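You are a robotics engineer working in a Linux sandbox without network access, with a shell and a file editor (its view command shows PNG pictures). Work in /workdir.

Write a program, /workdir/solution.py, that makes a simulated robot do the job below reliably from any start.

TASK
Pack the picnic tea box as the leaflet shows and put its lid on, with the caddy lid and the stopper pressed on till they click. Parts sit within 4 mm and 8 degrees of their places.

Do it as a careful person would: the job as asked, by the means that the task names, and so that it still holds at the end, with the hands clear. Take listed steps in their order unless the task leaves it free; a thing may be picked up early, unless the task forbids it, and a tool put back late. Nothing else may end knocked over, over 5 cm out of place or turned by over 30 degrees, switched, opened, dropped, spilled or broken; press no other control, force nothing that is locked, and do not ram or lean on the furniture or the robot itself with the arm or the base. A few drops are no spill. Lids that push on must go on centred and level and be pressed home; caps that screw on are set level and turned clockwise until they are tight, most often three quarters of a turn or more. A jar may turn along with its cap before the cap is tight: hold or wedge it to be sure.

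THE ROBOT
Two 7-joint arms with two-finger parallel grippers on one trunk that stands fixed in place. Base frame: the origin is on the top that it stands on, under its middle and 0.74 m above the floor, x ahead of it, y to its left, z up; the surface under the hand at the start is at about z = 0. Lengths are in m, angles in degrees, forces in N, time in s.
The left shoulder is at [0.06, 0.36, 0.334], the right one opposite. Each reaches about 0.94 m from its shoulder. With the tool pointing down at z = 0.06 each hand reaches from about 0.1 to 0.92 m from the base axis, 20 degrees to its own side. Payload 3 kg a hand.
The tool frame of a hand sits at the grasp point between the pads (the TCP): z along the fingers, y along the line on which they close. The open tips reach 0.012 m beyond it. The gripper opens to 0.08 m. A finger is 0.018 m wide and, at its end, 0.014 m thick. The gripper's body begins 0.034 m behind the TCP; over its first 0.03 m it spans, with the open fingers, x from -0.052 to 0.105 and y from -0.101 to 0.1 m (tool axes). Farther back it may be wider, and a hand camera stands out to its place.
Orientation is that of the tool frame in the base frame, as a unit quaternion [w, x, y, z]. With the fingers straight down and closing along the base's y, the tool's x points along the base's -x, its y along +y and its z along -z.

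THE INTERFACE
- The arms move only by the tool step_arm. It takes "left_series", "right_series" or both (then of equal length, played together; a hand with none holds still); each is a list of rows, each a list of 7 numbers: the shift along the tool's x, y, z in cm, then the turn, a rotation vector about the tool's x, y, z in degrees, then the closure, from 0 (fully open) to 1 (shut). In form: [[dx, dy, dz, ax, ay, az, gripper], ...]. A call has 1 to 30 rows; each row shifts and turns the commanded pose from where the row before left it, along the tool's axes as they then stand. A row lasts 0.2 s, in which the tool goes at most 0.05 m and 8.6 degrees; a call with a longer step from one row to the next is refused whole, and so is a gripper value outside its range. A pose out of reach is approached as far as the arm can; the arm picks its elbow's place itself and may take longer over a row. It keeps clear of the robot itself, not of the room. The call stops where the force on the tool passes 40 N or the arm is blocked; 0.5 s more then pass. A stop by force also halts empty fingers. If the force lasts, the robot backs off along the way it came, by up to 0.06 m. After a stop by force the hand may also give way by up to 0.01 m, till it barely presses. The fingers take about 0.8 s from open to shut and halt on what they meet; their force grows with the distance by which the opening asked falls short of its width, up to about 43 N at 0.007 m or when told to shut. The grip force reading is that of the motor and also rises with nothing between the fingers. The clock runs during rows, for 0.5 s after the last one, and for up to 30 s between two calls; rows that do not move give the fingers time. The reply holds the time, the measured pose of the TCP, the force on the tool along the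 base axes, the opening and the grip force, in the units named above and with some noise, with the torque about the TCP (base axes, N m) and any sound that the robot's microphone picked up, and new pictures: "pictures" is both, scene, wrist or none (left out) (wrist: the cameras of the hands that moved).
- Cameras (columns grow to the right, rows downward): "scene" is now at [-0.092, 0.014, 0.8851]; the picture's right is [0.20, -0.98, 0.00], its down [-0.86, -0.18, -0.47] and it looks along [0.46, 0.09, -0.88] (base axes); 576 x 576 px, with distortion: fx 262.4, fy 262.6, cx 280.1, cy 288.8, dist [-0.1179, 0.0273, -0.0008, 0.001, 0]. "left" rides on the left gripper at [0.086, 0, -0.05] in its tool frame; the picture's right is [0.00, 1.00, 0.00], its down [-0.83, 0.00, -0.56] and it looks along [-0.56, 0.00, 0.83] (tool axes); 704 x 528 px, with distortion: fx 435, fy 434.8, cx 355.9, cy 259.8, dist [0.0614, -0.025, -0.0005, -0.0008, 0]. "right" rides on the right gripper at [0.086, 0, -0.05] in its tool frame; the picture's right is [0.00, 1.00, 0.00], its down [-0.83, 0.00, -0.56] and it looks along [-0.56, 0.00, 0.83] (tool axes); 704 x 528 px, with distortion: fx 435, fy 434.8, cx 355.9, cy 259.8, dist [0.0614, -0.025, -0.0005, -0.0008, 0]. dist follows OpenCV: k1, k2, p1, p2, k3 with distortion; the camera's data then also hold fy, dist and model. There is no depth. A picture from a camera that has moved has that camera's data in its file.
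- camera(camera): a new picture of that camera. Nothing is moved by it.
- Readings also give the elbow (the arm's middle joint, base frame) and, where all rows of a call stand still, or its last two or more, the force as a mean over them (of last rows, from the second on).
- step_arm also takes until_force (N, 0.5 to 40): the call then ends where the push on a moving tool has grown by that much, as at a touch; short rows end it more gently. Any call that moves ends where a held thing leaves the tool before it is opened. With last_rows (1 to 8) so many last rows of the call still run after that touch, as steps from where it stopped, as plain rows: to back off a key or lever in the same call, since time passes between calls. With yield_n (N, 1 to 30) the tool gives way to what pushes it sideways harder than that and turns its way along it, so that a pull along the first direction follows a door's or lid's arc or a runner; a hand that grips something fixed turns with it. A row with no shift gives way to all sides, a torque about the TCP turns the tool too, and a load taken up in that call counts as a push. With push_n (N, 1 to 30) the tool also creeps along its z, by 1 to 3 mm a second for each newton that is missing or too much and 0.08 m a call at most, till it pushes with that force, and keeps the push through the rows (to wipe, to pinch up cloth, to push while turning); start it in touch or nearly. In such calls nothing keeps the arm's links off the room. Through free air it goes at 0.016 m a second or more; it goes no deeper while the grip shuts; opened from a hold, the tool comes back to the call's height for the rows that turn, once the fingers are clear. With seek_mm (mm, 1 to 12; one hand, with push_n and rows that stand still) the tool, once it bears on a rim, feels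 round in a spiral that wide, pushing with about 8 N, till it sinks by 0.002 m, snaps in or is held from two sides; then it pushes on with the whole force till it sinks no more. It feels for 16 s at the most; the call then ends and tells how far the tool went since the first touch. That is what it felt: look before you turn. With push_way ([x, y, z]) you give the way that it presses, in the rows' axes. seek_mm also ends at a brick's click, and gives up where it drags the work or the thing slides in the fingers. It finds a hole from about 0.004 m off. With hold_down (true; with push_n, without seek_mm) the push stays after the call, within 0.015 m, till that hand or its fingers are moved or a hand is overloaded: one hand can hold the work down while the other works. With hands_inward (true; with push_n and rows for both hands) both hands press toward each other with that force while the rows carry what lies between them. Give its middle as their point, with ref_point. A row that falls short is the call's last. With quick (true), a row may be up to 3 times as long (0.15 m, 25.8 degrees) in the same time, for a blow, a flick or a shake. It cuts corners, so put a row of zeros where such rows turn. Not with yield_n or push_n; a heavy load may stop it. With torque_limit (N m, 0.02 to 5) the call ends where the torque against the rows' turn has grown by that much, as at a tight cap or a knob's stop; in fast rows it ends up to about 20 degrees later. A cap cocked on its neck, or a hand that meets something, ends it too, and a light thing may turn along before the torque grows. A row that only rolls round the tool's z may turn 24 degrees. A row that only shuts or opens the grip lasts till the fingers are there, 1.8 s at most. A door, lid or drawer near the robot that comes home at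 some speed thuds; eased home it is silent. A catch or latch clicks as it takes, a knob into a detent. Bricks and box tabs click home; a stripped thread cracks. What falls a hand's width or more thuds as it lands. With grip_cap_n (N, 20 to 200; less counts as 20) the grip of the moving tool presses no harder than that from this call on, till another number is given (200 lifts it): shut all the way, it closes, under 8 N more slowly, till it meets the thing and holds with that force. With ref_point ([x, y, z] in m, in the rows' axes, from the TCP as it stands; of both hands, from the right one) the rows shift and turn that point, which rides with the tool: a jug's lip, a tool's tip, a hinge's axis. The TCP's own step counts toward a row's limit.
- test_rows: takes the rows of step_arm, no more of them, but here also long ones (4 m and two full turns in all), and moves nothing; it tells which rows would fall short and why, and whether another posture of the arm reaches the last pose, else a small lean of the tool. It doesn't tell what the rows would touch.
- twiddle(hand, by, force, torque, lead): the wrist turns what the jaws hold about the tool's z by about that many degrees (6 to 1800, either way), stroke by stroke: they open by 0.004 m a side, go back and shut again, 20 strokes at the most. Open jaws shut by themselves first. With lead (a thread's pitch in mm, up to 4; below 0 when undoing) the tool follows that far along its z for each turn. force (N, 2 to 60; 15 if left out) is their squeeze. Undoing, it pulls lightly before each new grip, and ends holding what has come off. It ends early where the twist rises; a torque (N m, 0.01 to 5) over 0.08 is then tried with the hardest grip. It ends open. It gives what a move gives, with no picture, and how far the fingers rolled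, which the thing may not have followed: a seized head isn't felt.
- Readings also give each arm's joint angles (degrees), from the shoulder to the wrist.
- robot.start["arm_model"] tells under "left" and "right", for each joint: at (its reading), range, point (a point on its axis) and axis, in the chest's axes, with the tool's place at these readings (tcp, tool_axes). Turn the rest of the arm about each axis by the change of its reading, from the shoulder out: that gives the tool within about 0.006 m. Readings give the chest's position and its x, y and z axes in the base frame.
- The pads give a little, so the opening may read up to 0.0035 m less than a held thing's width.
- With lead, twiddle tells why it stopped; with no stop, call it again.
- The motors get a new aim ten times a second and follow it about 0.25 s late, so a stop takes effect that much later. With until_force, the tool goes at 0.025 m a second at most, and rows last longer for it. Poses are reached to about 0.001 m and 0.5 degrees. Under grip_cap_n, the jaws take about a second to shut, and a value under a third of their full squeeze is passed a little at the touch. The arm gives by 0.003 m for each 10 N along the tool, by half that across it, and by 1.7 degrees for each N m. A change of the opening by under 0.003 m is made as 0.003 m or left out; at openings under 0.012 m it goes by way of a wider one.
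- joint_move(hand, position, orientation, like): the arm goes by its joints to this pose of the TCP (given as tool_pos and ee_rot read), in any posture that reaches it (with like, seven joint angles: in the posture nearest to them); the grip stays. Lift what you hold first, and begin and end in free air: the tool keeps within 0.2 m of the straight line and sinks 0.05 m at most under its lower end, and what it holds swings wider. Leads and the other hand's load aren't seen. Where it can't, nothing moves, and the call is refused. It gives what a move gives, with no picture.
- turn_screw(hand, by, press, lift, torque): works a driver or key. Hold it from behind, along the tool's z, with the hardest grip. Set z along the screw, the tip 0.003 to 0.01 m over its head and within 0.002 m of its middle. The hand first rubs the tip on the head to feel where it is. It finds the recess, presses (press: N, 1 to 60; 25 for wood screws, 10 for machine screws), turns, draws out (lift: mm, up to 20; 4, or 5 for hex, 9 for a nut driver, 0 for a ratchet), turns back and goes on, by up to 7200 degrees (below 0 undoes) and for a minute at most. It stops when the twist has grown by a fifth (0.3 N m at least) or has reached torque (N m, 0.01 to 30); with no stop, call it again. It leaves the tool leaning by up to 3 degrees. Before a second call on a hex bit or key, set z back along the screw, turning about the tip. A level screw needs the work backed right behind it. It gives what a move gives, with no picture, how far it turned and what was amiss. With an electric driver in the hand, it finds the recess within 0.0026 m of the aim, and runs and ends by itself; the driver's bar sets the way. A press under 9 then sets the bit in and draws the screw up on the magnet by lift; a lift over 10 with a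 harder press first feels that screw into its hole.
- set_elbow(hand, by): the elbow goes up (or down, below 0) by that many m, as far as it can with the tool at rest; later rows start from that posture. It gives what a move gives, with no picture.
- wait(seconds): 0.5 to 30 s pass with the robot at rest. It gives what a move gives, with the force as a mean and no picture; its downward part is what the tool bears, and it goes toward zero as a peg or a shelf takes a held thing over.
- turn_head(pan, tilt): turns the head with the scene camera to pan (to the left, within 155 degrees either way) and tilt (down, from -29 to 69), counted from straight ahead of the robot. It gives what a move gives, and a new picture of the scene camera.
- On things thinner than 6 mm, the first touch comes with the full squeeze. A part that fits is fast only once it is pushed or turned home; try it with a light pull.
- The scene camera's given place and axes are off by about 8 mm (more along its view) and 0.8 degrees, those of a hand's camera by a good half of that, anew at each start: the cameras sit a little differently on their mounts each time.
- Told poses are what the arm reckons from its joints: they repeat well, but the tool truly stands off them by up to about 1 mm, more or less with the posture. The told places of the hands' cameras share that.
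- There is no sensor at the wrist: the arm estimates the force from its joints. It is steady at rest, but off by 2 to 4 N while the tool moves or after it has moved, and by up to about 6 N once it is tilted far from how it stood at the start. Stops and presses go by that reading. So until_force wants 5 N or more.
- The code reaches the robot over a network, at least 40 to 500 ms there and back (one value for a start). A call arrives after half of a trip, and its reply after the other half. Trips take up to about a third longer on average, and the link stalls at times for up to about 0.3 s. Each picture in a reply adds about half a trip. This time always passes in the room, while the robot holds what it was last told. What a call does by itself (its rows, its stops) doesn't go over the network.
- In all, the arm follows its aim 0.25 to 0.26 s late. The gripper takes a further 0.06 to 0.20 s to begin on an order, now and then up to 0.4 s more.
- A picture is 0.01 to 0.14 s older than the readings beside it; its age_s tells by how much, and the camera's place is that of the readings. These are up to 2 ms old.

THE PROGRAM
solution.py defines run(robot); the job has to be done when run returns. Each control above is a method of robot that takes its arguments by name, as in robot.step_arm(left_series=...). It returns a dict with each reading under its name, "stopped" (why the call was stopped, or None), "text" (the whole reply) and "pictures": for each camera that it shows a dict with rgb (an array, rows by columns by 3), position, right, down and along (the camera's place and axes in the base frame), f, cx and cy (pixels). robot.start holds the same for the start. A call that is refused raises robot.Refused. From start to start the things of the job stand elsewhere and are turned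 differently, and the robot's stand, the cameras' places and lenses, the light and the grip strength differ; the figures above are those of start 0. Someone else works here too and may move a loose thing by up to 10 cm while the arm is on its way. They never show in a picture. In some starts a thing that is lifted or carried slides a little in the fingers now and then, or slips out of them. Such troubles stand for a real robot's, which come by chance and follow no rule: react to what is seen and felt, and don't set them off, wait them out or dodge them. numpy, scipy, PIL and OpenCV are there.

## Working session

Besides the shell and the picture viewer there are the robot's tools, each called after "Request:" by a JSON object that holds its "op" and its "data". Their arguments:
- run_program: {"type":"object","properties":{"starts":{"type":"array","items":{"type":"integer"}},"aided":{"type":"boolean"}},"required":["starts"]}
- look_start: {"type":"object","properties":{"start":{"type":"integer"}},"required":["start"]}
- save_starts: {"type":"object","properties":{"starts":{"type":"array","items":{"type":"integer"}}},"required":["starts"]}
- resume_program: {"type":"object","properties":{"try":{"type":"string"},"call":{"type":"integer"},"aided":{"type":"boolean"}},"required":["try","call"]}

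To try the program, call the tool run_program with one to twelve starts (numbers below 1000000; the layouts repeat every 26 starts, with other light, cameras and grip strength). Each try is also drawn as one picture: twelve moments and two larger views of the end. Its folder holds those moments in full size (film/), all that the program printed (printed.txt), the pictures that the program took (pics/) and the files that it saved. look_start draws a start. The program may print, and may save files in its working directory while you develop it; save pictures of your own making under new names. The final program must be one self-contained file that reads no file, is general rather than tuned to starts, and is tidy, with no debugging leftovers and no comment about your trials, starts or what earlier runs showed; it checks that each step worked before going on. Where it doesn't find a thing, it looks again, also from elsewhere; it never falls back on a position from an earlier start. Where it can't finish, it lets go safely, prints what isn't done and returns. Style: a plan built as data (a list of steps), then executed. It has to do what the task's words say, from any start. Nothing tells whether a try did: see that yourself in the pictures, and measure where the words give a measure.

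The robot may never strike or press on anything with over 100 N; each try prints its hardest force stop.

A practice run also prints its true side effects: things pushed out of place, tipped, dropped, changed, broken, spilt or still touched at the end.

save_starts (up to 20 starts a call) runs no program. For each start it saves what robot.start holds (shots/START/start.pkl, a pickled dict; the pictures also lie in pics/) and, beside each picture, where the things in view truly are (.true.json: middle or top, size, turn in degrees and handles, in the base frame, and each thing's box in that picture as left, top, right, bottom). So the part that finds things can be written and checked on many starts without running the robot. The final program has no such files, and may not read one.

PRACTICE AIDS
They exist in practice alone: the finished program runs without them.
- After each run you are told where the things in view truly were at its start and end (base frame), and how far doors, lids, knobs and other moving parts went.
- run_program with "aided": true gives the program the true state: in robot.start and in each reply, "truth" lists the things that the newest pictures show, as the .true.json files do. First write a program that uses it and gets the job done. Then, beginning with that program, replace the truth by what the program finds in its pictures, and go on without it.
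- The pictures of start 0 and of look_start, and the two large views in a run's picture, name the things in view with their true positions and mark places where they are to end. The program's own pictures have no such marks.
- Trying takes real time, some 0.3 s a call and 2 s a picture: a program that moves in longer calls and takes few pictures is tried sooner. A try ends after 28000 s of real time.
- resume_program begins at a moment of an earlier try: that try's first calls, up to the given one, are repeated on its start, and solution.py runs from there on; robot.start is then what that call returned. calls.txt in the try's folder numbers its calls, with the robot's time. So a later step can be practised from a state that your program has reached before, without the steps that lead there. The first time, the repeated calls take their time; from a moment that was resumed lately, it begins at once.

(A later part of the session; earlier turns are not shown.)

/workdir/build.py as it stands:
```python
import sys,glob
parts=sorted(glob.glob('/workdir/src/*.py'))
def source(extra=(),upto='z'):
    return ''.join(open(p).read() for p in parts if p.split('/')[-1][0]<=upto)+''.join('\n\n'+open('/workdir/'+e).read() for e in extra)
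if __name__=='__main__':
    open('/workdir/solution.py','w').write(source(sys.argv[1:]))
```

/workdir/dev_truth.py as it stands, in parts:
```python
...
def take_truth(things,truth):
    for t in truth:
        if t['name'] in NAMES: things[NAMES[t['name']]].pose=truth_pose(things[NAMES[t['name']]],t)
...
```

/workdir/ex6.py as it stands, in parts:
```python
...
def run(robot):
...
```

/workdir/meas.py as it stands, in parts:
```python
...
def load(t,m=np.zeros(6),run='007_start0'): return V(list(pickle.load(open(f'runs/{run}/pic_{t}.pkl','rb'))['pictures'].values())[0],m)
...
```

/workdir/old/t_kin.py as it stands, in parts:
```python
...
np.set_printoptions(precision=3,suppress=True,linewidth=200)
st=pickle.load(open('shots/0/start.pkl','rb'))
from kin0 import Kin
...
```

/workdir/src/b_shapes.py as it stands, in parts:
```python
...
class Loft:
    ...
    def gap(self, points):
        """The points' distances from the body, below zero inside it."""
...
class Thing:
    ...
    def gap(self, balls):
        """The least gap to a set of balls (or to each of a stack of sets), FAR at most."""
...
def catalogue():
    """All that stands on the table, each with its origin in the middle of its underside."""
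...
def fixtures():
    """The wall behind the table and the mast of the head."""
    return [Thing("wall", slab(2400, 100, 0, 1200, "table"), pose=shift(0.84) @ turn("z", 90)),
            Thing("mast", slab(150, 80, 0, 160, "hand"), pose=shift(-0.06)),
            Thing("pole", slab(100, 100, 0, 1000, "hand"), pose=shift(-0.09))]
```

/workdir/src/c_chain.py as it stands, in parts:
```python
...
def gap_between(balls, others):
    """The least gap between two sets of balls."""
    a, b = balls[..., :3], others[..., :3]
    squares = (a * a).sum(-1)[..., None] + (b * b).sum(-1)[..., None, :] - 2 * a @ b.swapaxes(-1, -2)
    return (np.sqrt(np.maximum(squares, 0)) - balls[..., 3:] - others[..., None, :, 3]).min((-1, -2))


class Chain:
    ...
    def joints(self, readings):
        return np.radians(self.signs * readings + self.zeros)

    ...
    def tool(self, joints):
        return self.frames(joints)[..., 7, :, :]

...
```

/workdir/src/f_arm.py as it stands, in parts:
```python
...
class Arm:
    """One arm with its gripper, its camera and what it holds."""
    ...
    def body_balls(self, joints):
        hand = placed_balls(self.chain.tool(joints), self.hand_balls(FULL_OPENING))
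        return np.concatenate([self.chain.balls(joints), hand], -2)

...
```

Request:
{"op": "run_program", "data": {"starts": [12,13,14,15,16,17,18,19,20,21,22,23], "aided": true}}

```text
start 12: the program ran to its end; ended at 152 s after 99 calls; force stops 0; side effects: none; picture: runs/009_start12/film.png
truly, at the start (base frame, m): picnic tea box middle [0.437, 0.128, 0.046], turned 179.0 degrees; picnic tea bowl middle [0.223, -0.079, 0.029], turned 121.0 degrees; red tea caddy middle [0.427, -0.153, 0.022], turned -138.0 degrees; brown whisk tube middle [0.546, -0.016, 0.029], turned 178.0 degrees; picnic whisk middle [0.347, -0.203, 0.037], turned -4.0 degrees; blue sweet flask middle [0.3, -0.329, 0.028], turned -104.0 degrees; inner tea tray middle [0.413, 0.332, 0.019], turned -170.0 degrees; tea scoop case middle [0.396, -0.006, 0.008], turned 160.0 degrees; tea box lid middle [0.155, 0.145, 0.017], turned -73.0 degrees; red caddy lid middle [0.376, -0.282, 0.009], turned 12.0 degrees; straw stopper middle [0.426, -0.428, 0.009], turned -38.0 degrees; tea box leaflet middle [0.689, -0.05, 0.133], turned -90.0 degrees
truly, at the end (base frame, m): picnic tea box middle [0.437, 0.128, 0.046], turned 179.0 degrees; picnic tea bowl middle [0.223, -0.079, 0.029], turned 121.0 degrees; red tea caddy middle [0.427, -0.153, 0.022], turned -138.0 degrees; brown whisk tube middle [0.546, -0.016, 0.029], turned 178.0 degrees; picnic whisk middle [0.347, -0.203, 0.037], turned -4.0 degrees; blue sweet flask middle [0.3, -0.329, 0.028], turned -104.0 degrees; inner tea tray middle [0.413, 0.332, 0.019], turned -170.0 degrees; tea scoop case middle [0.396, -0.006, 0.008], turned 160.0 degrees; tea box lid middle [0.155, 0.145, 0.017], turned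 -73.0 degrees; red caddy lid middle [0.376, -0.282, 0.009], turned 12.0 degrees

start 13: the program ran to its end; ended at 171 s after 108 calls; force stops 0; side effects: none; picture: runs/009_start13/film.png
truly, at the start (base frame, m): picnic tea box middle [0.425, -0.178, 0.046], turned 91.0 degrees; picnic tea bowl middle [0.108, -0.197, 0.029], turned -91.0 degrees; red tea caddy middle [0.445, -0.427, 0.022], turned 2.0 degrees; brown whisk tube middle [0.23, -0.236, 0.029], turned -63.0 degrees; picnic whisk middle [0.285, -0.317, 0.037], turned -111.0 degrees; inner tea tray middle [0.457, 0.185, 0.019], turned 38.0 degrees; tea scoop case middle [0.446, -0.48, 0.008], turned 0.0 degrees; tea box lid middle [0.176, 0.062, 0.017], turned 78.0 degrees; red caddy lid middle [0.38, -0.716, 0.009], turned 79.0 degrees; straw stopper middle [0.515, -0.368, 0.009], turned 42.0 degrees; tea box leaflet middle [0.662, -0.243, 0.133], turned -89.0 degrees
truly, at the end (base frame, m): picnic tea box middle [0.425, -0.178, 0.046], turned 91.0 degrees; picnic tea bowl middle [0.108, -0.197, 0.029], turned -91.0 degrees; red tea caddy middle [0.445, -0.427, 0.022], turned 2.0 degrees; brown whisk tube middle [0.23, -0.236, 0.029], turned -63.0 degrees; picnic whisk middle [0.285, -0.317, 0.037], turned -111.0 degrees; blue sweet flask middle [0.195, -0.469, 0.028], turned -18.0 degrees; inner tea tray middle [0.457, 0.185, 0.019], turned 38.0 degrees; tea scoop case middle [0.446, -0.48, 0.008], turned 0.0 degrees; tea box lid middle [0.176, 0.062, 0.017], turned 78.0 degrees; red caddy lid middle [0.38, -0.716, 0.009], turned 79.0 degrees; straw stopper middle [0.515, -0.368, 0.009], turned 42.0 degrees

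start 14: the program ran to its end; ended at 197 s after 114 calls; force stops 0; side effects: none; picture: runs/009_start14/film.png
truly, at the start (base frame, m): picnic tea box middle [0.347, -0.191, 0.046], turned -9.0 degrees; picnic tea bowl middle [0.373, -0.413, 0.029], turned -176.0 degrees; red tea caddy middle [0.538, -0.374, 0.022], turned -101.0 degrees; brown whisk tube middle [0.189, -0.65, 0.029], turned 130.0 degrees; picnic whisk middle [0.424, -0.541, 0.037], turned -159.0 degrees; blue sweet flask middle [0.101, -0.504, 0.028], turned -131.0 degrees; inner tea tray middle [0.514, 0.137, 0.019], turned -66.0 degrees; tea scoop case middle [0.579, -0.563, 0.008], turned 108.0 degrees; tea box lid middle [0.236, 0.074, 0.017], turned -120.0 degrees; red caddy lid middle [0.187, -0.289, 0.009], turned -19.0 degrees; straw stopper middle [0.242, -0.524, 0.009], turned 108.0 degrees; tea box leaflet middle [0.689, -0.25, 0.133], turned -90.0 degrees
truly, at the end (base frame, m): picnic tea box middle [0.347, -0.191, 0.046], turned -9.0 degrees; picnic tea bowl middle [0.373, -0.413, 0.029], turned -176.0 degrees; picnic whisk middle [0.424, -0.541, 0.037], turned -159.0 degrees; inner tea tray middle [0.514, 0.137, 0.019], turned -66.0 degrees; tea box lid middle [0.236, 0.074, 0.017], turned -120.0 degrees; red caddy lid middle [0.187, -0.289, 0.009], turned -19.0 degrees

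start 15: the program ran to its end; ended at 152 s after 92 calls; force stops 0; side effects: none; picture: runs/009_start15/film.png
truly, at the start (base frame, m): picnic tea box middle [0.344, -0.123, 0.046], turned 80.0 degrees; picnic tea bowl middle [0.141, -0.083, 0.029], turned -68.0 degrees; red tea caddy middle [0.49, -0.354, 0.022], turned -126.0 degrees; brown whisk tube middle [0.28, -0.396, 0.029], turned 146.0 degrees; picnic whisk middle [0.287, -0.316, 0.037], turned -85.0 degrees; blue sweet flask middle [0.507, -0.196, 0.028], turned -34.0 degrees; inner tea tray middle [0.504, 0.184, 0.019], turned 156.0 degrees; tea scoop case middle [0.54, -0.489, 0.008], turned -163.0 degrees; tea box lid middle [0.238, 0.254, 0.017], turned 127.0 degrees; red caddy lid middle [0.406, -0.394, 0.009], turned 33.0 degrees; straw stopper middle [0.504, -0.278, 0.009], turned -2.0 degrees; tea box leaflet middle [0.661, -0.155, 0.133], turned -90.0 degrees
truly, at the end (base frame, m): picnic tea box middle [0.344, -0.123, 0.046], turned 80.0 degrees; picnic tea bowl middle [0.141, -0.083, 0.029], turned -68.0 degrees; brown whisk tube middle [0.28, -0.396, 0.029], turned 146.0 degrees; picnic whisk middle [0.287, -0.316, 0.037], turned -85.0 degrees; inner tea tray middle [0.504, 0.184, 0.019], turned 156.0 degrees; tea box lid middle [0.238, 0.254, 0.017], turned 127.0 degrees

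start 16: the program ran to its end; ended at 112 s after 73 calls; force stops 0; side effects: none; picture: runs/009_start16/film.png
truly, at the start (base frame, m): picnic tea box middle [0.19, 0.153, 0.046], turned -155.0 degrees; picnic tea bowl middle [0.308, -0.104, 0.029], turned 106.0 degrees; red tea caddy middle [0.192, -0.19, 0.022], turned 94.0 degrees; brown whisk tube middle [0.566, -0.309, 0.029], turned -98.0 degrees; picnic whisk middle [0.193, -0.254, 0.037], turned 140.0 degrees; blue sweet flask middle [0.355, -0.222, 0.028], turned -22.0 degrees; inner tea tray middle [0.448, 0.137, 0.019], turned -78.0 degrees; tea scoop case middle [0.441, -0.114, 0.008], turned -74.0 degrees; tea box lid middle [0.342, 0.473, 0.017], turned 3.0 degrees; red caddy lid middle [0.146, -0.067, 0.009], turned 66.0 degrees; straw stopper middle [0.467, -0.246, 0.009], turned -66.0 degrees; tea box leaflet middle [0.689, 0.05, 0.133], turned -90.0 degrees
truly, at the end (base frame, m): picnic tea box middle [0.19, 0.153, 0.046], turned -155.0 degrees; red tea caddy middle [0.192, -0.19, 0.022], turned 94.0 degrees; brown whisk tube middle [0.566, -0.309, 0.029], turned -98.0 degrees; picnic whisk middle [0.193, -0.254, 0.037], turned 140.0 degrees; inner tea tray middle [0.448, 0.137, 0.019], turned -78.0 degrees; red caddy lid middle [0.146, -0.067, 0.009], turned 66.0 degrees

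start 17: the program ran to its end; ended at 146 s after 85 calls; force stops 0; side effects: none; picture: runs/009_start17/film.png
truly, at the start (base frame, m): picnic tea box middle [0.421, 0.184, 0.046], turned -78.0 degrees; picnic tea bowl middle [0.322, -0.096, 0.029], turned -97.0 degrees; red tea caddy middle [0.097, -0.197, 0.022], turned 40.0 degrees; brown whisk tube middle [0.424, -0.091, 0.029], turned 95.0 degrees; picnic whisk middle [0.33, -0.372, 0.037], turned 30.0 degrees; blue sweet flask middle [0.209, 0.015, 0.028], turned -124.0 degrees; inner tea tray middle [0.297, 0.447, 0.019], turned 151.0 degrees; tea scoop case middle [0.561, -0.278, 0.008], turned -134.0 degrees; tea box lid middle [0.213, 0.199, 0.017], turned 74.0 degrees; red caddy lid middle [0.209, -0.111, 0.009], turned 73.0 degrees; straw stopper middle [0.351, 0.018, 0.009], turned -47.0 degrees; tea box leaflet middle [0.649, 0.082, 0.133], turned -91.0 degrees
truly, at the end (base frame, m): picnic tea box middle [0.421, 0.184, 0.046], turned -78.0 degrees; picnic tea bowl middle [0.322, -0.096, 0.029], turned -97.0 degrees; red tea caddy middle [0.097, -0.197, 0.022], turned 40.0 degrees; brown whisk tube middle [0.424, -0.091, 0.029], turned 95.0 degrees; picnic whisk middle [0.33, -0.372, 0.037], turned 30.0 degrees; blue sweet flask middle [0.209, 0.015, 0.028], turned -124.0 degrees; inner tea tray middle [0.297, 0.447, 0.019], turned 151.0 degrees; tea scoop case middle [0.561, -0.278, 0.008], turned -134.0 degrees; tea box lid middle [0.213, 0.199, 0.017], turned 74.0 degrees; red caddy lid middle [0.209, -0.111, 0.009], turned 73.0 degrees

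start 18: the program ran to its end; ended at 242 s after 120 calls; force stops 0; side effects: none; picture: runs/009_start18/film.png
truly, at the start (base frame, m): picnic tea box middle [0.288, 0.093, 0.046], turned 7.0 degrees; picnic tea bowl middle [0.282, -0.063, 0.029], turned -83.0 degrees; red tea caddy middle [0.391, -0.224, 0.022], turned -168.0 degrees; brown whisk tube middle [0.082, -0.141, 0.029], turned -147.0 degrees; picnic whisk middle [0.234, -0.346, 0.037], turned 34.0 degrees; blue sweet flask middle [0.489, -0.26, 0.028], turned 170.0 degrees; inner tea tray middle [0.581, 0.332, 0.019], turned -2.0 degrees; tea scoop case middle [0.452, -0.109, 0.008], turned -145.0 degrees; tea box lid middle [0.303, 0.347, 0.017], turned 23.0 degrees; red caddy lid middle [0.098, 0.068, 0.009], turned 1.0 degrees; straw stopper middle [0.385, -0.361, 0.009], turned 1.0 degrees; tea box leaflet middle [0.663, 0.023, 0.133], turned -95.0 degrees
truly, at the end (base frame, m): picnic tea box middle [0.288, 0.093, 0.046], turned 7.0 degrees; picnic tea bowl middle [0.282, -0.063, 0.029], turned -83.0 degrees; red tea caddy middle [0.391, -0.224, 0.022], turned -168.0 degrees; brown whisk tube middle [0.082, -0.141, 0.029], turned -147.0 degrees; picnic whisk middle [0.234, -0.346, 0.037], turned 34.0 degrees; blue sweet flask middle [0.489, -0.26, 0.028], turned 170.0 degrees; inner tea tray middle [0.581, 0.332, 0.019], turned -2.0 degrees; tea scoop case middle [0.452, -0.109, 0.008], turned -145.0 degrees; tea box lid middle [0.303, 0.347, 0.017], turned 23.0 degrees; red caddy lid middle [0.098, 0.068, 0.009], turned 1.0 degrees; straw stopper middle [0.385, -0.361, 0.009], turned 1.0 degrees

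start 19: the program ran to its end; ended at 165 s after 102 calls; force stops 0; side effects: none; picture: runs/009_start19/film.png
truly, at the start (base frame, m): picnic tea box middle [0.401, -0.104, 0.046], turned -1.0 degrees; picnic tea bowl middle [0.248, -0.413, 0.029], turned -133.0 degrees; red tea caddy middle [0.455, -0.243, 0.022], turned -57.0 degrees; brown whisk tube middle [0.345, -0.268, 0.029], turned 78.0 degrees; picnic whisk middle [0.418, -0.612, 0.037], turned 42.0 degrees; inner tea tray middle [0.52, 0.273, 0.019], turned -67.0 degrees; tea scoop case middle [0.486, -0.448, 0.008], turned -31.0 degrees; tea box lid middle [0.269, 0.197, 0.017], turned -173.0 degrees; red caddy lid middle [0.156, -0.129, 0.009], turned -105.0 degrees; straw stopper middle [0.481, -0.546, 0.009], turned 147.0 degrees; tea box leaflet middle [0.689, -0.15, 0.133], turned -90.0 degrees
truly, at the end (base frame, m): picnic tea box middle [0.401, -0.104, 0.046], turned -1.0 degrees; picnic tea bowl middle [0.248, -0.413, 0.029], turned -133.0 degrees; red tea caddy middle [0.455, -0.243, 0.022], turned -57.0 degrees; brown whisk tube middle [0.345, -0.268, 0.029], turned 78.0 degrees; inner tea tray middle [0.52, 0.273, 0.019], turned -67.0 degrees; tea box lid middle [0.269, 0.197, 0.017], turned -173.0 degrees; red caddy lid middle [0.156, -0.129, 0.009], turned -105.0 degrees

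start 20: the program ran to its end; ended at 188 s after 106 calls; force stops 1, the hardest at 44 N; side effects: none; picture: runs/009_start20/film.png
truly, at the start (base frame, m): picnic tea box middle [0.376, 0.014, 0.046], turned -66.0 degrees; picnic tea bowl middle [0.186, -0.245, 0.029], turned 34.0 degrees; red tea caddy middle [0.482, -0.335, 0.022], turned -89.0 degrees; brown whisk tube middle [0.363, -0.256, 0.029], turned 140.0 degrees; picnic whisk middle [0.171, -0.07, 0.037], turned -3.0 degrees; blue sweet flask middle [0.324, -0.381, 0.028], turned -170.0 degrees; inner tea tray middle [0.49, 0.292, 0.019], turned -20.0 degrees; tea scoop case middle [0.43, -0.211, 0.008], turned -101.0 degrees; tea box lid middle [0.154, 0.177, 0.017], turned -77.0 degrees; straw stopper middle [0.376, -0.529, 0.009], turned -58.0 degrees; tea box leaflet middle [0.639, -0.1, 0.133], turned -90.0 degrees
truly, at the end (base frame, m): picnic tea box middle [0.376, 0.014, 0.046], turned -66.0 degrees; picnic tea bowl middle [0.186, -0.245, 0.029], turned 34.0 degrees; red tea caddy middle [0.451, -0.349, 0.022], turned -151.0 degrees; brown whisk tube middle [0.363, -0.256, 0.029], turned 140.0 degrees; picnic whisk middle [0.171, -0.07, 0.037], turned -3.0 degrees; blue sweet flask middle [0.324, -0.381, 0.028], turned -170.0 degrees; inner tea tray middle [0.49, 0.292, 0.019], turned -20.0 degrees; tea scoop case middle [0.43, -0.211, 0.008], turned -101.0 degrees; tea box lid middle [0.154, 0.177, 0.017], turned -77.0 degrees; red caddy lid middle [0.162, -0.433, 0.009], turned 16.0 degrees; straw stopper middle [0.376, -0.529, 0.009], turned -58.0 degrees

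start 21: the program ran to its end; ended at 160 s after 100 calls; force stops 0; side effects: none; picture: runs/009_start21/film.png
truly, at the start (base frame, m): picnic tea box middle [0.342, -0.189, 0.046], turned -86.0 degrees; picnic tea bowl middle [0.233, -0.436, 0.029], turned 118.0 degrees; brown whisk tube middle [0.157, -0.23, 0.029], turned 6.0 degrees; picnic whisk middle [0.503, -0.163, 0.037], turned -106.0 degrees; blue sweet flask middle [0.253, -0.557, 0.028], turned -14.0 degrees; inner tea tray middle [0.558, 0.129, 0.019], turned 82.0 degrees; tea scoop case middle [0.569, -0.552, 0.008], turned 168.0 degrees; tea box lid middle [0.183, 0.079, 0.017], turned -99.0 degrees; red caddy lid middle [0.379, -0.666, 0.009], turned 51.0 degrees; straw stopper middle [0.447, -0.542, 0.009], turned 49.0 degrees; tea box leaflet middle [0.65, -0.242, 0.133], turned -90.0 degrees
truly, at the end (base frame, m): picnic tea box middle [0.342, -0.189, 0.046], turned -86.0 degrees; picnic tea bowl middle [0.233, -0.436, 0.029], turned 118.0 degrees; brown whisk tube middle [0.157, -0.23, 0.029], turned 6.0 degrees; picnic whisk middle [0.503, -0.163, 0.037], turned -106.0 degrees; inner tea tray middle [0.558, 0.129, 0.019], turned 82.0 degrees; tea box lid middle [0.183, 0.079, 0.017], turned -99.0 degrees; red caddy lid middle [0.358, -0.72, 0.009], turned 51.0 degrees

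start 22: the program ran to its end; ended at 170 s after 103 calls; force stops 0; side effects: none; picture: runs/009_start22/film.png
truly, at the start (base frame, m): picnic tea box middle [0.351, 0.194, 0.046], turned -120.0 degrees; picnic tea bowl middle [0.191, -0.067, 0.029], turned 15.0 degrees; red tea caddy middle [0.172, 0.177, 0.022], turned -166.0 degrees; brown whisk tube middle [0.417, 0.014, 0.029], turned -107.0 degrees; picnic whisk middle [0.572, -0.098, 0.037], turned 1.0 degrees; blue sweet flask middle [0.517, 0.224, 0.028], turned -18.0 degrees; inner tea tray middle [0.509, 0.567, 0.019], turned 92.0 degrees; tea scoop case middle [0.378, -0.308, 0.008], turned -170.0 degrees; tea box lid middle [0.259, 0.471, 0.017], turned 152.0 degrees; red caddy lid middle [0.176, -0.292, 0.009], turned -179.0 degrees; straw stopper middle [0.261, -0.252, 0.009], turned 174.0 degrees; tea box leaflet middle [0.68, 0.154, 0.133], turned -91.0 degrees
truly, at the end (base frame, m): picnic tea box middle [0.351, 0.194, 0.046], turned -120.0 degrees; picnic tea bowl middle [0.191, -0.067, 0.029], turned 15.0 degrees; red tea caddy middle [0.172, 0.177, 0.022], turned -166.0 degrees; brown whisk tube middle [0.417, 0.014, 0.029], turned -107.0 degrees; picnic whisk middle [0.572, -0.098, 0.037], turned 1.0 degrees; blue sweet flask middle [0.517, 0.224, 0.028], turned -18.0 degrees; inner tea tray middle [0.509, 0.567, 0.019], turned 92.0 degrees; tea scoop case middle [0.378, -0.308, 0.008], turned -170.0 degrees; tea box lid middle [0.259, 0.471, 0.017], turned 152.0 degrees; red caddy lid middle [0.176, -0.292, 0.009], turned -179.0 degrees; straw stopper middle [0.261, -0.252, 0.009], turned 174.0 degrees

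start 23: the program ran to its end; ended at 198 s after 106 calls; force stops 0; side effects: none; picture: runs/009_start23/film.png
truly, at the start (base frame, m): picnic tea box middle [0.436, -0.175, 0.046], turned 103.0 degrees; picnic tea bowl middle [0.346, -0.382, 0.029], turned -79.0 degrees; red tea caddy middle [0.388, -0.493, 0.022], turned 60.0 degrees; brown whisk tube middle [0.38, -0.003, 0.029], turned 80.0 degrees; picnic whisk middle [0.314, -0.611, 0.037], turned 50.0 degrees; inner tea tray middle [0.446, 0.189, 0.019], turned -14.0 degrees; tea scoop case middle [0.457, -0.416, 0.008], turned 100.0 degrees; tea box lid middle [0.191, 0.01, 0.017], turned -22.0 degrees; tea box leaflet middle [0.658, -0.357, 0.133], turned -93.0 degrees
truly, at the end (base frame, m): picnic tea box middle [0.436, -0.175, 0.046], turned 103.0 degrees; picnic tea bowl middle [0.346, -0.382, 0.029], turned -79.0 degrees; brown whisk tube middle [0.38, -0.003, 0.029], turned 80.0 degrees; inner tea tray middle [0.446, 0.189, 0.019], turned -14.0 degrees; tea box lid middle [0.191, 0.01, 0.017], turned -22.0 degrees
```

```bash
cd /workdir; grep -H -E "SETBACK|no approach|no truth" runs/009_start*/log.txt | cut -c 10-; cat runs/009_start20/log.txt; cat > t2.py <<'EOF'
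import pickle,glob,numpy as np
for f in sorted(glob.glob('runs/00[89]_start*/index.pkl')):
    last={}
    for e in pickle.load(open(f,'rb')):
        for t in e['truth']:
            n=t['name']
            if n in last and np.abs(np.subtract(t['centre'],last[n][0]['centre'])).max()>0.002: print(f,n,last[n][1],last[n][0]['centre'],last[n][0]['yaw'],'->',e['tag'],t['centre'],t['yaw'],t['tilt'])
            last[n]=(t,e['tag'])
EOF
python t2.py
```

```text
start15/log.txt:tube_high SETBACK the left arm refused a move: it found no way there; nothing moved [  73.777   57.517   -0.      52.97    -0.      69.513 -121.223]
start15/log.txt:flask_high SETBACK the right arm refused a move: it found no way there; nothing moved [  51.207   38.959   -0.      85.752   -0.      55.289 -158.793]
start15/log.txt:stopper_high SETBACK the right arm refused a move: it found no way there; nothing moved [  55.169   53.965   -0.      59.344   -0.      66.69  -169.831]
start15/log.txt:tray_high SETBACK the right arm refused a move: it found no way there; nothing moved [  29.599    3.809   -0.     141.108   -0.      35.082 -174.401]
start16/log.txt:cal0 no approach
start16/log.txt:cal1 no approach
start16/log.txt:cal2 no approach
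start16/log.txt:flask_high SETBACK the right arm refused a move: it found no way there; nothing moved [ 63.117  28.568  -0.    103.354  -0.     48.078 -86.883]
start16/log.txt:stopper_high SETBACK the right arm refused a move: it found no way there; nothing moved [  56.11    42.196   -0.      80.157   -0.      57.647 -108.89 ]
start16/log.txt:tray_high SETBACK the right arm refused a move: it found no way there; nothing moved [ 24.773   6.552  -0.    137.341  -0.     36.107 -53.227]
start16/log.txt:scoop case_high SETBACK the right arm refused a move: it found no way there; nothing moved [ 51.202  21.895  -0.    114.214  -0.     43.89  -22.798]
start16/log.txt:lid_high SETBACK the right arm refused a move: it found no way there; nothing moved [-19.248 -14.554  -0.    159.442  -6.745  54.561 -11.392]
start17/log.txt:whisk_high SETBACK the left arm refused a move: it found no way there; nothing moved [69.751 54.856 -0.    57.735 -0.    67.409 69.751]
start17/log.txt:scoop case_high SETBACK the left arm refused a move: it found no way there; nothing moved [  9.306   7.744   0.    135.618   0.     36.637 -36.694]
start18/log.txt:whisk_high SETBACK the left arm found no clear way [  76.147   41.62    -0.      81.129   -0.      57.252 -103.853]
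start19/log.txt:bowl_high SETBACK the left arm found no clear way [73.826 49.353 -0.    67.575 -0.    63.072 43.826]
start20/log.txt:caddy lid_high SETBACK the left arm found no clear way [ 58.087  67.217  35.     49.781   8.654  68.719 -94.654]
start20/log.txt:flask_high SETBACK the left arm refused a move: it found no way there; nothing moved [70.383 57.201 -0.    53.525 -0.    69.275 70.383]
start20/log.txt:lid_high SETBACK the left arm was stopped on its way: stopped (left hand): the force on the tool passed its limit at 44 N (the readings are from after the stop); the commanded pose is now the measured one [ 80.061  12.962   0.    128.008   0.     39.03  -22.939]
start21/log.txt:bowl_high SETBACK the left arm found no clear way [75.358 54.662 -0.    58.096 -0.    67.241 45.358]
start23/log.txt:flask_high no approach
survey right 2.95 90 [-25.  -7.   0. 107. -15. 112. -26.] 3.7 0.0 11.3
survey right 2.97 90 [ 13. -13.   0. 113.   8. 114.  14.] 0.7 0.0 2.8
cal0 right 2.75 90 [ 52.  -2.   0. 136.  14.  43. 103.] 12.6 0.0 4.1
cal1 right 2.97 90 [ 52.  -4.   0. 136.  12.  51.  64.] 11.9 0.0 2.5
cal2 right 2.95 90 [ 49.  -5.   0. 137.  -6.  57. -28.] 1.0 0.0 4.0
survey left 2.96 90 [ -7. -15.  -0. 114.  -4. 115.  -8.] 0.2 0.0 18.4
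survey left 2.95 90 [ 30.  -2.  -0. 102.  18. 110.  32.] 4.6 0.0 2.2
cal0 left 2.97 90 [ 47.  -9.  -0. 140.  -3.  58. -11.] 4.4 0.0 3.0
cal1 left 2.98 90 [ 49.  -9.  -0. 140.   6.  57.  25.] 2.0 0.1 2.3
cal2 left 2.9 90 [  47.   -3.   -0.  140.   -2.   34. -171.] 5.5 0.1 6.7
leaflet right 2.92 90 [ 33. -13.   0. 139. -12.  42.  41.] 0.7 0.1 19.6
bowl_high left 2.92 130 [ 74.  25.  -0. 109.  -0.  46. -16.] 0.5 0.5 24.2
caddy_high right 2.93 90 [  3.  -4.   0. 152.   0.  33.   3.] 7.9 1.0 17.9
caddy lid_high SETBACK the left arm found no clear way [ 58.087  67.217  35.     49.781   8.654  68.719 -94.654]
tube_high left 2.92 90 [64. 34. -0. 94. -0. 52. 64.] 1.2 0.9 15.6
low [ 0.3 -0.5  0.4]
whisk_high left 2.97 90 [ 76.  -1.  -0. 148.  -0.  34.  76.] 4.1 1.0 4.0
low [-0.1 -0.1 -0.4]
flask_high SETBACK the left arm refused a move: it found no way there; nothing moved [70.383 57.201 -0.    53.525 -0.    69.275 70.383]
stopper_high right 2.52 90 [-28. -15.   0. 163.   0.  32.  32.] 0.4 0.2 19.2
low [ 0.9 -0.2 -0.3]
tray_high left 2.95 90 [  1.  -0.  -0. 146.  -0.  34. -19.] 18.1 0.1 12.6
scoop case_high left 2.61 90 [ 57.  33.  -0.  96.  -0.  51. -44.] 1.4 0.1 4.7
lid_high SETBACK the left arm was stopped on its way: stopped (left hand): the force on the tool passed its limit at 44 N (the readings are from after the stop); the commanded pose is now the measured one [ 80.061  12.962   0.    128.008   0.     39.03  -22.939]
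runs/008_start1/index.pkl tea box leaflet stopper_low [0.678, -0.177, 0.133] -92.0 -> tray_high [0.67, -0.046, 0.133] -88.0 0
runs/008_start4/index.pkl tea box leaflet tray_high [0.689, 0.05, 0.133] -90.0 -> scoop case_high [0.685, -0.036, 0.133] -94.0 0
runs/008_start8/index.pkl tea box leaflet bowl_high [0.654, 0.125, 0.133] -91.0 -> whisk_high [0.674, 0.145, 0.133] -90.0 0
runs/009_start14/index.pkl brown whisk tube tube_high [0.189, -0.65, 0.029] 130.0 -> tube_low [0.246, -0.727, 0.029] 129.0 0
runs/009_start20/index.pkl red tea caddy caddy_high [0.482, -0.335, 0.022] -89.0 -> tube_high [0.451, -0.349, 0.022] -151.0 0
runs/009_start20/index.pkl tea box leaflet caddy_high [0.639, -0.1, 0.133] -90.0 -> tube_high [0.569, -0.352, 0.133] -89.0 0
runs/009_start21/index.pkl red caddy lid caddy lid_high [0.379, -0.666, 0.009] 51.0 -> caddy lid_low [0.358, -0.72, 0.009] 51.0 0
runs/009_start21/index.pkl tea box leaflet tray_high [0.65, -0.242, 0.133] -90.0 -> scoop case_high [0.665, -0.244, 0.133] -91.0 0
```

View /workdir/runs/009_start20/film.png

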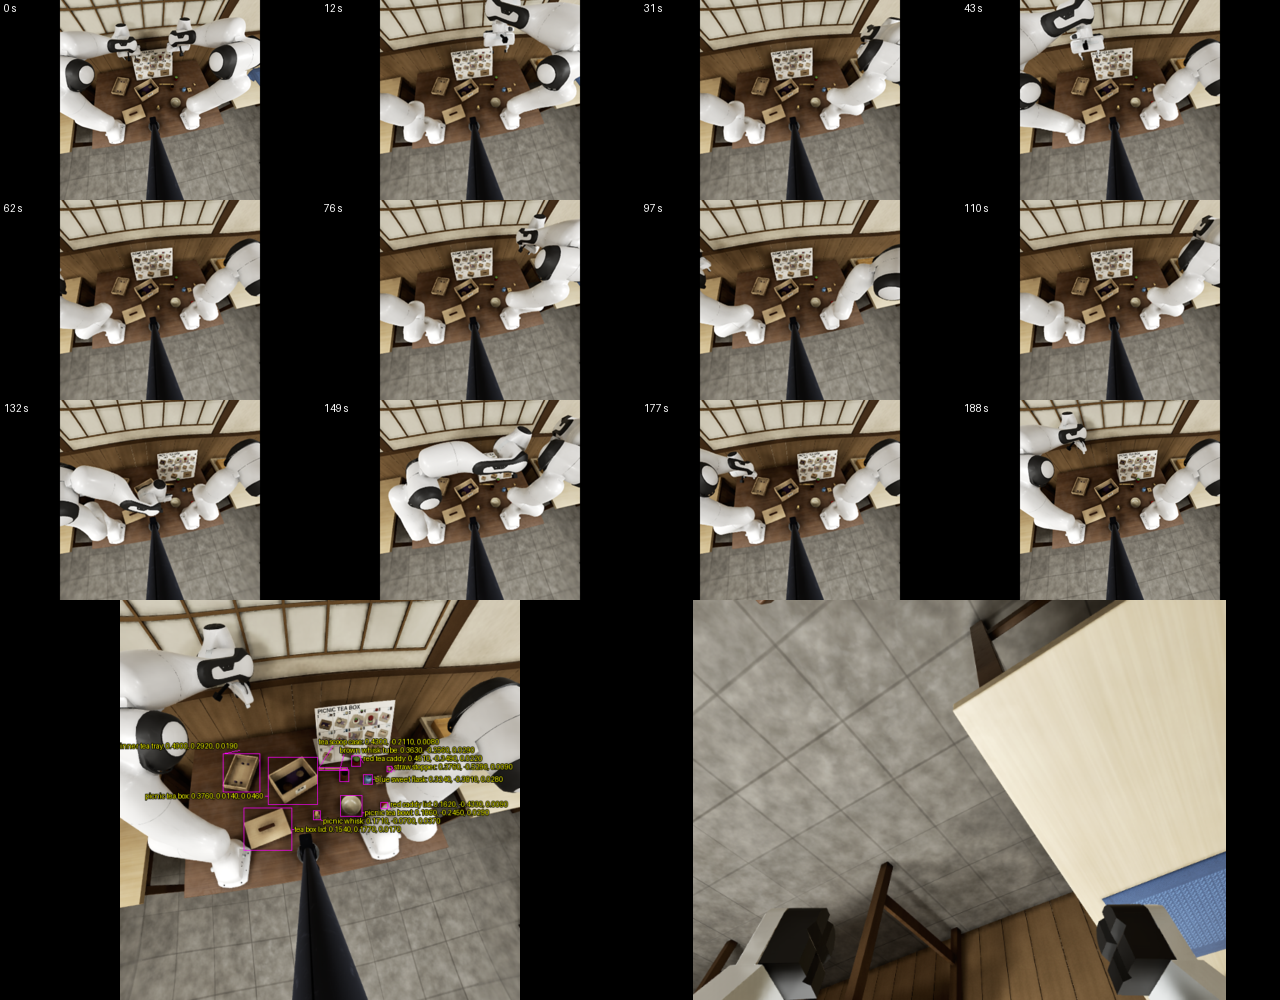

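```bash
cd /workdir && cat > t1.py <<'EOF'
import build,pickle,re,glob,sys,json,numpy as np
exec(build.source(['dev_truth.py']))
np.set_printoptions(precision=3,suppress=True,linewidth=220)
st=pickle.load(open('shots/0/start.pkl','rb'))
class Rb: start=st
scene=fixtures(); arms={n:Arm(Rb,n,scene) for n in ('left','right')}; L,R=arms.values(); L.other,R.other=R,L
th=catalogue()
def show(run,only=False):
  idx=pickle.load(open(run+'/index.pkl','rb'))
  for e in idx[::-1]: take_truth(th,e['truth'])
  for k,m in enumerate(pickle.load(open(run+'/moves.pkl','rb'))):
    if only and m[3] is not None: continue
    a=arms[m[1]['hand']]; q0=a.chain.joints(np.array(m[2][a.name])); q1=a.chain.joints(np.array(m[1]['like'])); qo=a.other.chain.joints(np.array(m[2][a.other.name]))
    path=np.linspace(q0,q1,40); b=a.body_balls(path); T=a.chain.tool(path)[:,:3,3]
    line=np.linspace(T[0],T[-1],200); dev=np.linalg.norm(T[:,None]-line,axis=2).min(1).max()
    g=gap_between(b,a.other.body_balls(qo))
    print(run[-2:],k,a.name[0],np.round(m[2][a.name]).astype(int),np.round(m[1]['like']).astype(int),T[-1].round(2),'REFUSED' if m[3] is None else f'{m[4]:.1f}s err{np.abs(np.subtract(m[3],m[1]["like"])).max():.0f}','oth %.3f %.3f %.3f (%d) leaf %.3f xmax %.2f dev %.2f'%(g[0],g.min(),g[-1],m[2][a.other.name][0],th['leaflet'].gap(b).min(),(b[...,0]+b[...,3]).max(),dev))
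if __name__=='__main__':
  if sys.argv[1]=='ref':
    for r in sorted(glob.glob('runs/009_*')): show(r,True)
  else: show(sys.argv[1])
EOF
python t1.py runs/009_start20 | tail -36; python t1.py ref
```

```text
20 22 r [ 32 -13   1 139 -12  42  41] [-22 -12   0 133  -8  52  41] [ 0.52 -0.56  0.35] 3.7s err1 oth 0.385 0.385 0.519 (-86) leaf 0.050 xmax 0.63 dev 0.06
20 23 r [-21 -12   0 133  -8  52  42] [-76 -11   0 126  -4  61  41] [ 0.18 -0.85  0.37] 2.6s err3 oth 0.518 0.518 0.522 (-86) leaf 0.050 xmax 0.61 dev 0.06
20 24 r [-73 -11  -2 126  -4  61  42] [-130  -10    0  120    0   70   41] [-0.26 -0.75  0.4 ] 2.4s err4 oth 0.523 0.522 0.534 (-86) leaf 0.050 xmax 0.29 dev 0.05
20 25 l [ -86  -10   -4  120   -1   70 -170] [ -33    2   -2  116    0   62 -119] [0.52 0.68 0.33] 3.2s err14 oth 0.533 0.499 0.499 (-125) leaf 0.050 xmax 0.62 dev 0.06
20 26 l [ -46    2   11  117   -1   62 -118] [ 21  13  -1 113   0  54 -67] [0.63 0.16 0.26] 3.6s err0 oth 0.514 0.479 0.479 (-125) leaf 0.045 xmax 0.75 dev 0.07
20 27 l [ 21  13  -1 113   0  54 -67] [ 74  25   0 109   0  46 -16] [ 0.23 -0.25  0.17] 2.4s err0 oth 0.479 0.062 0.062 (-125) leaf 0.031 xmax 0.73 dev 0.07
20 28 l [ 73  25   0 109   0  46 -16] [ 19  13   0 113   0  54 -16] [0.63 0.16 0.26] 3.3s err1 oth 0.062 0.062 0.482 (-125) leaf 0.050 xmax 0.70 dev 0.07
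20 29 l [ 20  13   0 113   0  54 -16] [-36   2   0 116   0  62 -16] [0.51 0.68 0.33] 2.4s err6 oth 0.481 0.480 0.502 (-125) leaf 0.050 xmax 0.71 dev 0.07
20 30 l [-30   2  -5 116   0  62 -16] [-90 -10   0 120   0  70 -16] [0.06 0.86 0.4 ] 3.1s err0 oth 0.497 0.497 0.532 (-125) leaf 0.050 xmax 0.57 dev 0.06
20 31 r [-126  -10   -4  120   -1   70   42] [-61  -7  -2 136   0  51  23] [ 0.28 -0.79  0.28] 2.7s err4 oth 0.532 0.529 0.539 (-89) leaf 0.050 xmax 0.38 dev 0.09
20 32 r [-66  -7   2 136   0  51  22] [  3  -4   0 152   0  33   3] [ 0.48 -0.34  0.17] 2.7s err8 oth 0.538 0.512 0.512 (-89) leaf 0.050 xmax 0.55 dev 0.08
20 33 r [ -4  -4   8 152   1  33   3] [-50 -10   0 120   0  70   3] [ 0.38 -0.75  0.4 ] 2.7s err2 oth 0.512 0.512 0.534 (-89) leaf 0.050 xmax 0.57 dev 0.07
20 34 r [-48 -10  -2 120   0  70   3] [-90 -10   0 120   0  70   3] [ 0.06 -0.86  0.4 ] 4.6s err3 oth 0.535 0.525 0.525 (-89) leaf 0.050 xmax 0.48 dev 0.03
20 35 l [-90 -10   0 120   0  70 -15] [-38   5   0 111   0  64  11] [0.51 0.72 0.34] 3.1s err0 oth 0.525 0.525 0.532 (-86) leaf 0.050 xmax 0.60 dev 0.06
20 36 l [-39   5   0 111   0  64  11] [ 13  19   0 103   0  58  37] [0.68 0.22 0.26] 3.0s err1 oth 0.532 0.496 0.496 (-86) leaf 0.032 xmax 0.76 dev 0.06
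20 37 l [ 12  19   1 103   0  58  37] [64 34  0 94  0 52 64] [ 0.36 -0.26  0.17] 3.1s err1 oth 0.498 0.110 0.110 (-86) leaf 0.018 xmax 0.75 dev 0.07
20 38 l [63 34  2 94 -1 52 65] [ 76  -1   0 148   0  34  76] [ 0.17 -0.07  0.17] 3.1s err4 oth 0.110 0.078 0.140 (-86) leaf 0.050 xmax 0.45 dev 0.02
20 39 r [-87 -10  -3 120   0  70   3] [-50 -10   0 120   0  70   3] [ 0.38 -0.75  0.4 ] 2.3s err1 oth 0.140 0.099 0.099 (70) leaf 0.050 xmax 0.48 dev 0.03
20 40 l [ 70  -1   5 148   0  34  76] [ 75 -10   0 120   0  69  76] [ 0.19 -0.13  0.39] 2.1s err3 oth 0.099 0.039 0.077 (-48) leaf 0.050 xmax 0.29 dev 0.02
20 41 l [ 73 -10   2 120   0  70  75] [ 70 -10   0 120   0  69  70] [ 0.23 -0.12  0.39] 0.9s err0 oth 0.077 0.077 0.106 (-48) leaf 0.050 xmax 0.33 dev 0.00
20 42 l [ 70 -10   0 120   0  70  70] [70 24  0 78  0 78 70] [ 0.29 -0.28  0.39] 2.0s err2 oth 0.106 0.052 0.052 (-48) leaf 0.050 xmax 0.39 dev 0.01
20 43 l [69 24  2 78 -1 79 71] [70 58  0 35  0 87 70] [ 0.32 -0.38  0.29] 2.1s err2 oth 0.052 0.051 0.054 (-48) leaf 0.050 xmax 0.42 dev 0.01
20 44 l [70 58  2 35 -2 87 71] [70 57  0 54  0 69 70] [ 0.32 -0.38  0.17] REFUSED oth 0.053 0.053 0.067 (-48) leaf 0.050 xmax 0.42 dev 0.00
20 45 l [70 58  2 35 -2 87 71] [70 24  1 78 -1 78 71] [ 0.28 -0.29  0.39] 2.5s err2 oth 0.053 0.045 0.046 (-48) leaf 0.050 xmax 0.42 dev 0.01
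20 46 l [69 24  3 78 -2 78 71] [ 71 -10   0 120   0  69  71] [ 0.23 -0.12  0.39] 2.1s err4 oth 0.046 0.046 0.103 (-48) leaf 0.050 xmax 0.38 dev 0.01
20 47 l [ 67 -10   4 121   1  69  70] [ 17 -10   0 120   0  70  71] [0.54 0.21 0.4 ] 2.3s err0 oth 0.104 0.104 0.481 (-48) leaf 0.050 xmax 0.64 dev 0.05
20 48 l [ 17 -10   0 120   0  69  71] [-36 -10   0 120   0  70  71] [0.47 0.66 0.4 ] 3.0s err2 oth 0.481 0.474 0.487 (-48) leaf 0.050 xmax 0.67 dev 0.05
20 49 l [-34 -10  -2 120   0  70  71] [-90 -10   0 120   0  70  71] [0.06 0.86 0.4 ] 2.5s err3 oth 0.485 0.485 0.535 (-48) leaf 0.050 xmax 0.57 dev 0.05
20 50 r [-49 -10  -1 120   0  70   4] [-28 -15   0 163   0  32  32] [ 0.38 -0.53  0.17] 2.8s err0 oth 0.535 0.523 0.523 (-87) leaf 0.050 xmax 0.51 dev 0.03
20 51 r [-27 -15  -1 163   0  32  32] [-90 -10   0 120   0  70  32] [ 0.06 -0.86  0.4 ] 3.4s err1 oth 0.522 0.522 0.525 (-87) leaf 0.050 xmax 0.47 dev 0.09
20 52 l [-87 -10  -2 120  -1  70  72] [-43  -5  -1 133   0  52  26] [0.41 0.71 0.28] 2.9s err0 oth 0.525 0.525 0.536 (-88) leaf 0.050 xmax 0.52 dev 0.04
20 53 l [-43  -5  -1 133   0  52  26] [  1   0   0 146   0  34 -19] [0.51 0.35 0.17] 2.8s err18 oth 0.536 0.513 0.513 (-88) leaf 0.050 xmax 0.57 dev 0.04
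20 54 l [-17   0  18 146   0  34 -19] [ 20  16   9 121   0  43 -32] [0.56 0.08 0.18] 2.2s err0 oth 0.517 0.455 0.455 (-88) leaf 0.033 xmax 0.66 dev 0.02
20 55 l [ 19  16  10 121   0  43 -31] [ 57  33   0  96   0  51 -44] [ 0.43 -0.21  0.17] 2.0s err1 oth 0.455 0.192 0.192 (-88) leaf 0.033 xmax 0.66 dev 0.02
20 56 l [ 56  33   2  96  -1  51 -43] [ 56  25   2  90  -1  65 -43] [ 0.43 -0.21  0.29] 2.4s err1 oth 0.192 0.178 0.180 (-88) leaf 0.050 xmax 0.54 dev 0.00
20 57 l [ 55  25   3  90  -2  65 -43] [  7  13   1 100  -1  67 -43] [0.68 0.27 0.34] 2.1s err7 oth 0.179 0.179 0.509 (-88) leaf 0.050 xmax 0.77 dev 0.06
15 36 l [  72  -10    2  121    0   69 -122] [  74   58    0   53    0   70 -121] [ 0.28 -0.4   0.17] REFUSED oth 0.085 0.031 0.052 (-126) leaf 0.050 xmax 0.39 dev 0.06
15 38 r [-126  -10   -4  120   -1   70    9] [-90 -10   0 120   0  70   9] [ 0.06 -0.86  0.4 ] REFUSED oth 0.045 0.024 0.024 (69) leaf 0.050 xmax 0.20 dev 0.03
15 39 r [-126  -10   -4  120   -1   70    9] [-90 -10   0 120   0  70   9] [ 0.06 -0.86  0.4 ] REFUSED oth 0.045 0.024 0.024 (69) leaf 0.050 xmax 0.20 dev 0.03
15 40 r [-126  -10   -4  120   -1   70    9] [-90 -10   0 120   0  70   9] [ 0.06 -0.86  0.4 ] REFUSED oth 0.045 0.024 0.024 (69) leaf 0.050 xmax 0.20 dev 0.03
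16 30 r [-126  -10   -4  120   -1   70    6] [-90 -10   0 120   0  70   6] [ 0.06 -0.86  0.4 ] REFUSED oth 0.048 0.010 0.010 (73) leaf 0.050 xmax 0.20 dev 0.03
16 31 r [-126  -10   -4  120   -1   70    6] [-90 -10   0 120   0  70   6] [ 0.06 -0.86  0.4 ] REFUSED oth 0.048 0.010 0.010 (73) leaf 0.050 xmax 0.20 dev 0.03
16 32 r [-126  -10   -4  120   -1   70    6] [-90 -10   0 120   0  70   6] [ 0.06 -0.86  0.4 ] REFUSED oth 0.048 0.010 0.010 (73) leaf 0.050 xmax 0.20 dev 0.03
16 33 r [-126  -10   -4  120   -1   70    6] [-90 -10   0 120   0  70   6] [ 0.06 -0.86  0.4 ] REFUSED oth 0.048 0.010 0.010 (73) leaf 0.050 xmax 0.20 dev 0.03
16 34 r [-126  -10   -4  120   -1   70    6] [-90 -10   0 120   0  70   6] [ 0.06 -0.86  0.4 ] REFUSED oth 0.048 0.010 0.010 (73) leaf 0.050 xmax 0.20 dev 0.03
17 23 l [ 49  18   2 121  -1  42   7] [70 55  0 58  0 67 70] [ 0.33 -0.37  0.17] REFUSED oth 0.224 0.070 0.070 (-52) leaf 0.050 xmax 0.51 dev 0.04
17 33 l [-126  -10   -4  120   -1   70    8] [-90 -10   0 120   0  70   7] [0.06 0.86 0.4 ] REFUSED oth 0.056 0.015 0.015 (49) leaf 0.050 xmax 0.20 dev 0.03
20 44 l [70 58  2 35 -2 87 71] [70 57  0 54  0 69 70] [ 0.32 -0.38  0.17] REFUSED oth 0.053 0.053 0.067 (-48) leaf 0.050 xmax 0.42 dev 0.00
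```

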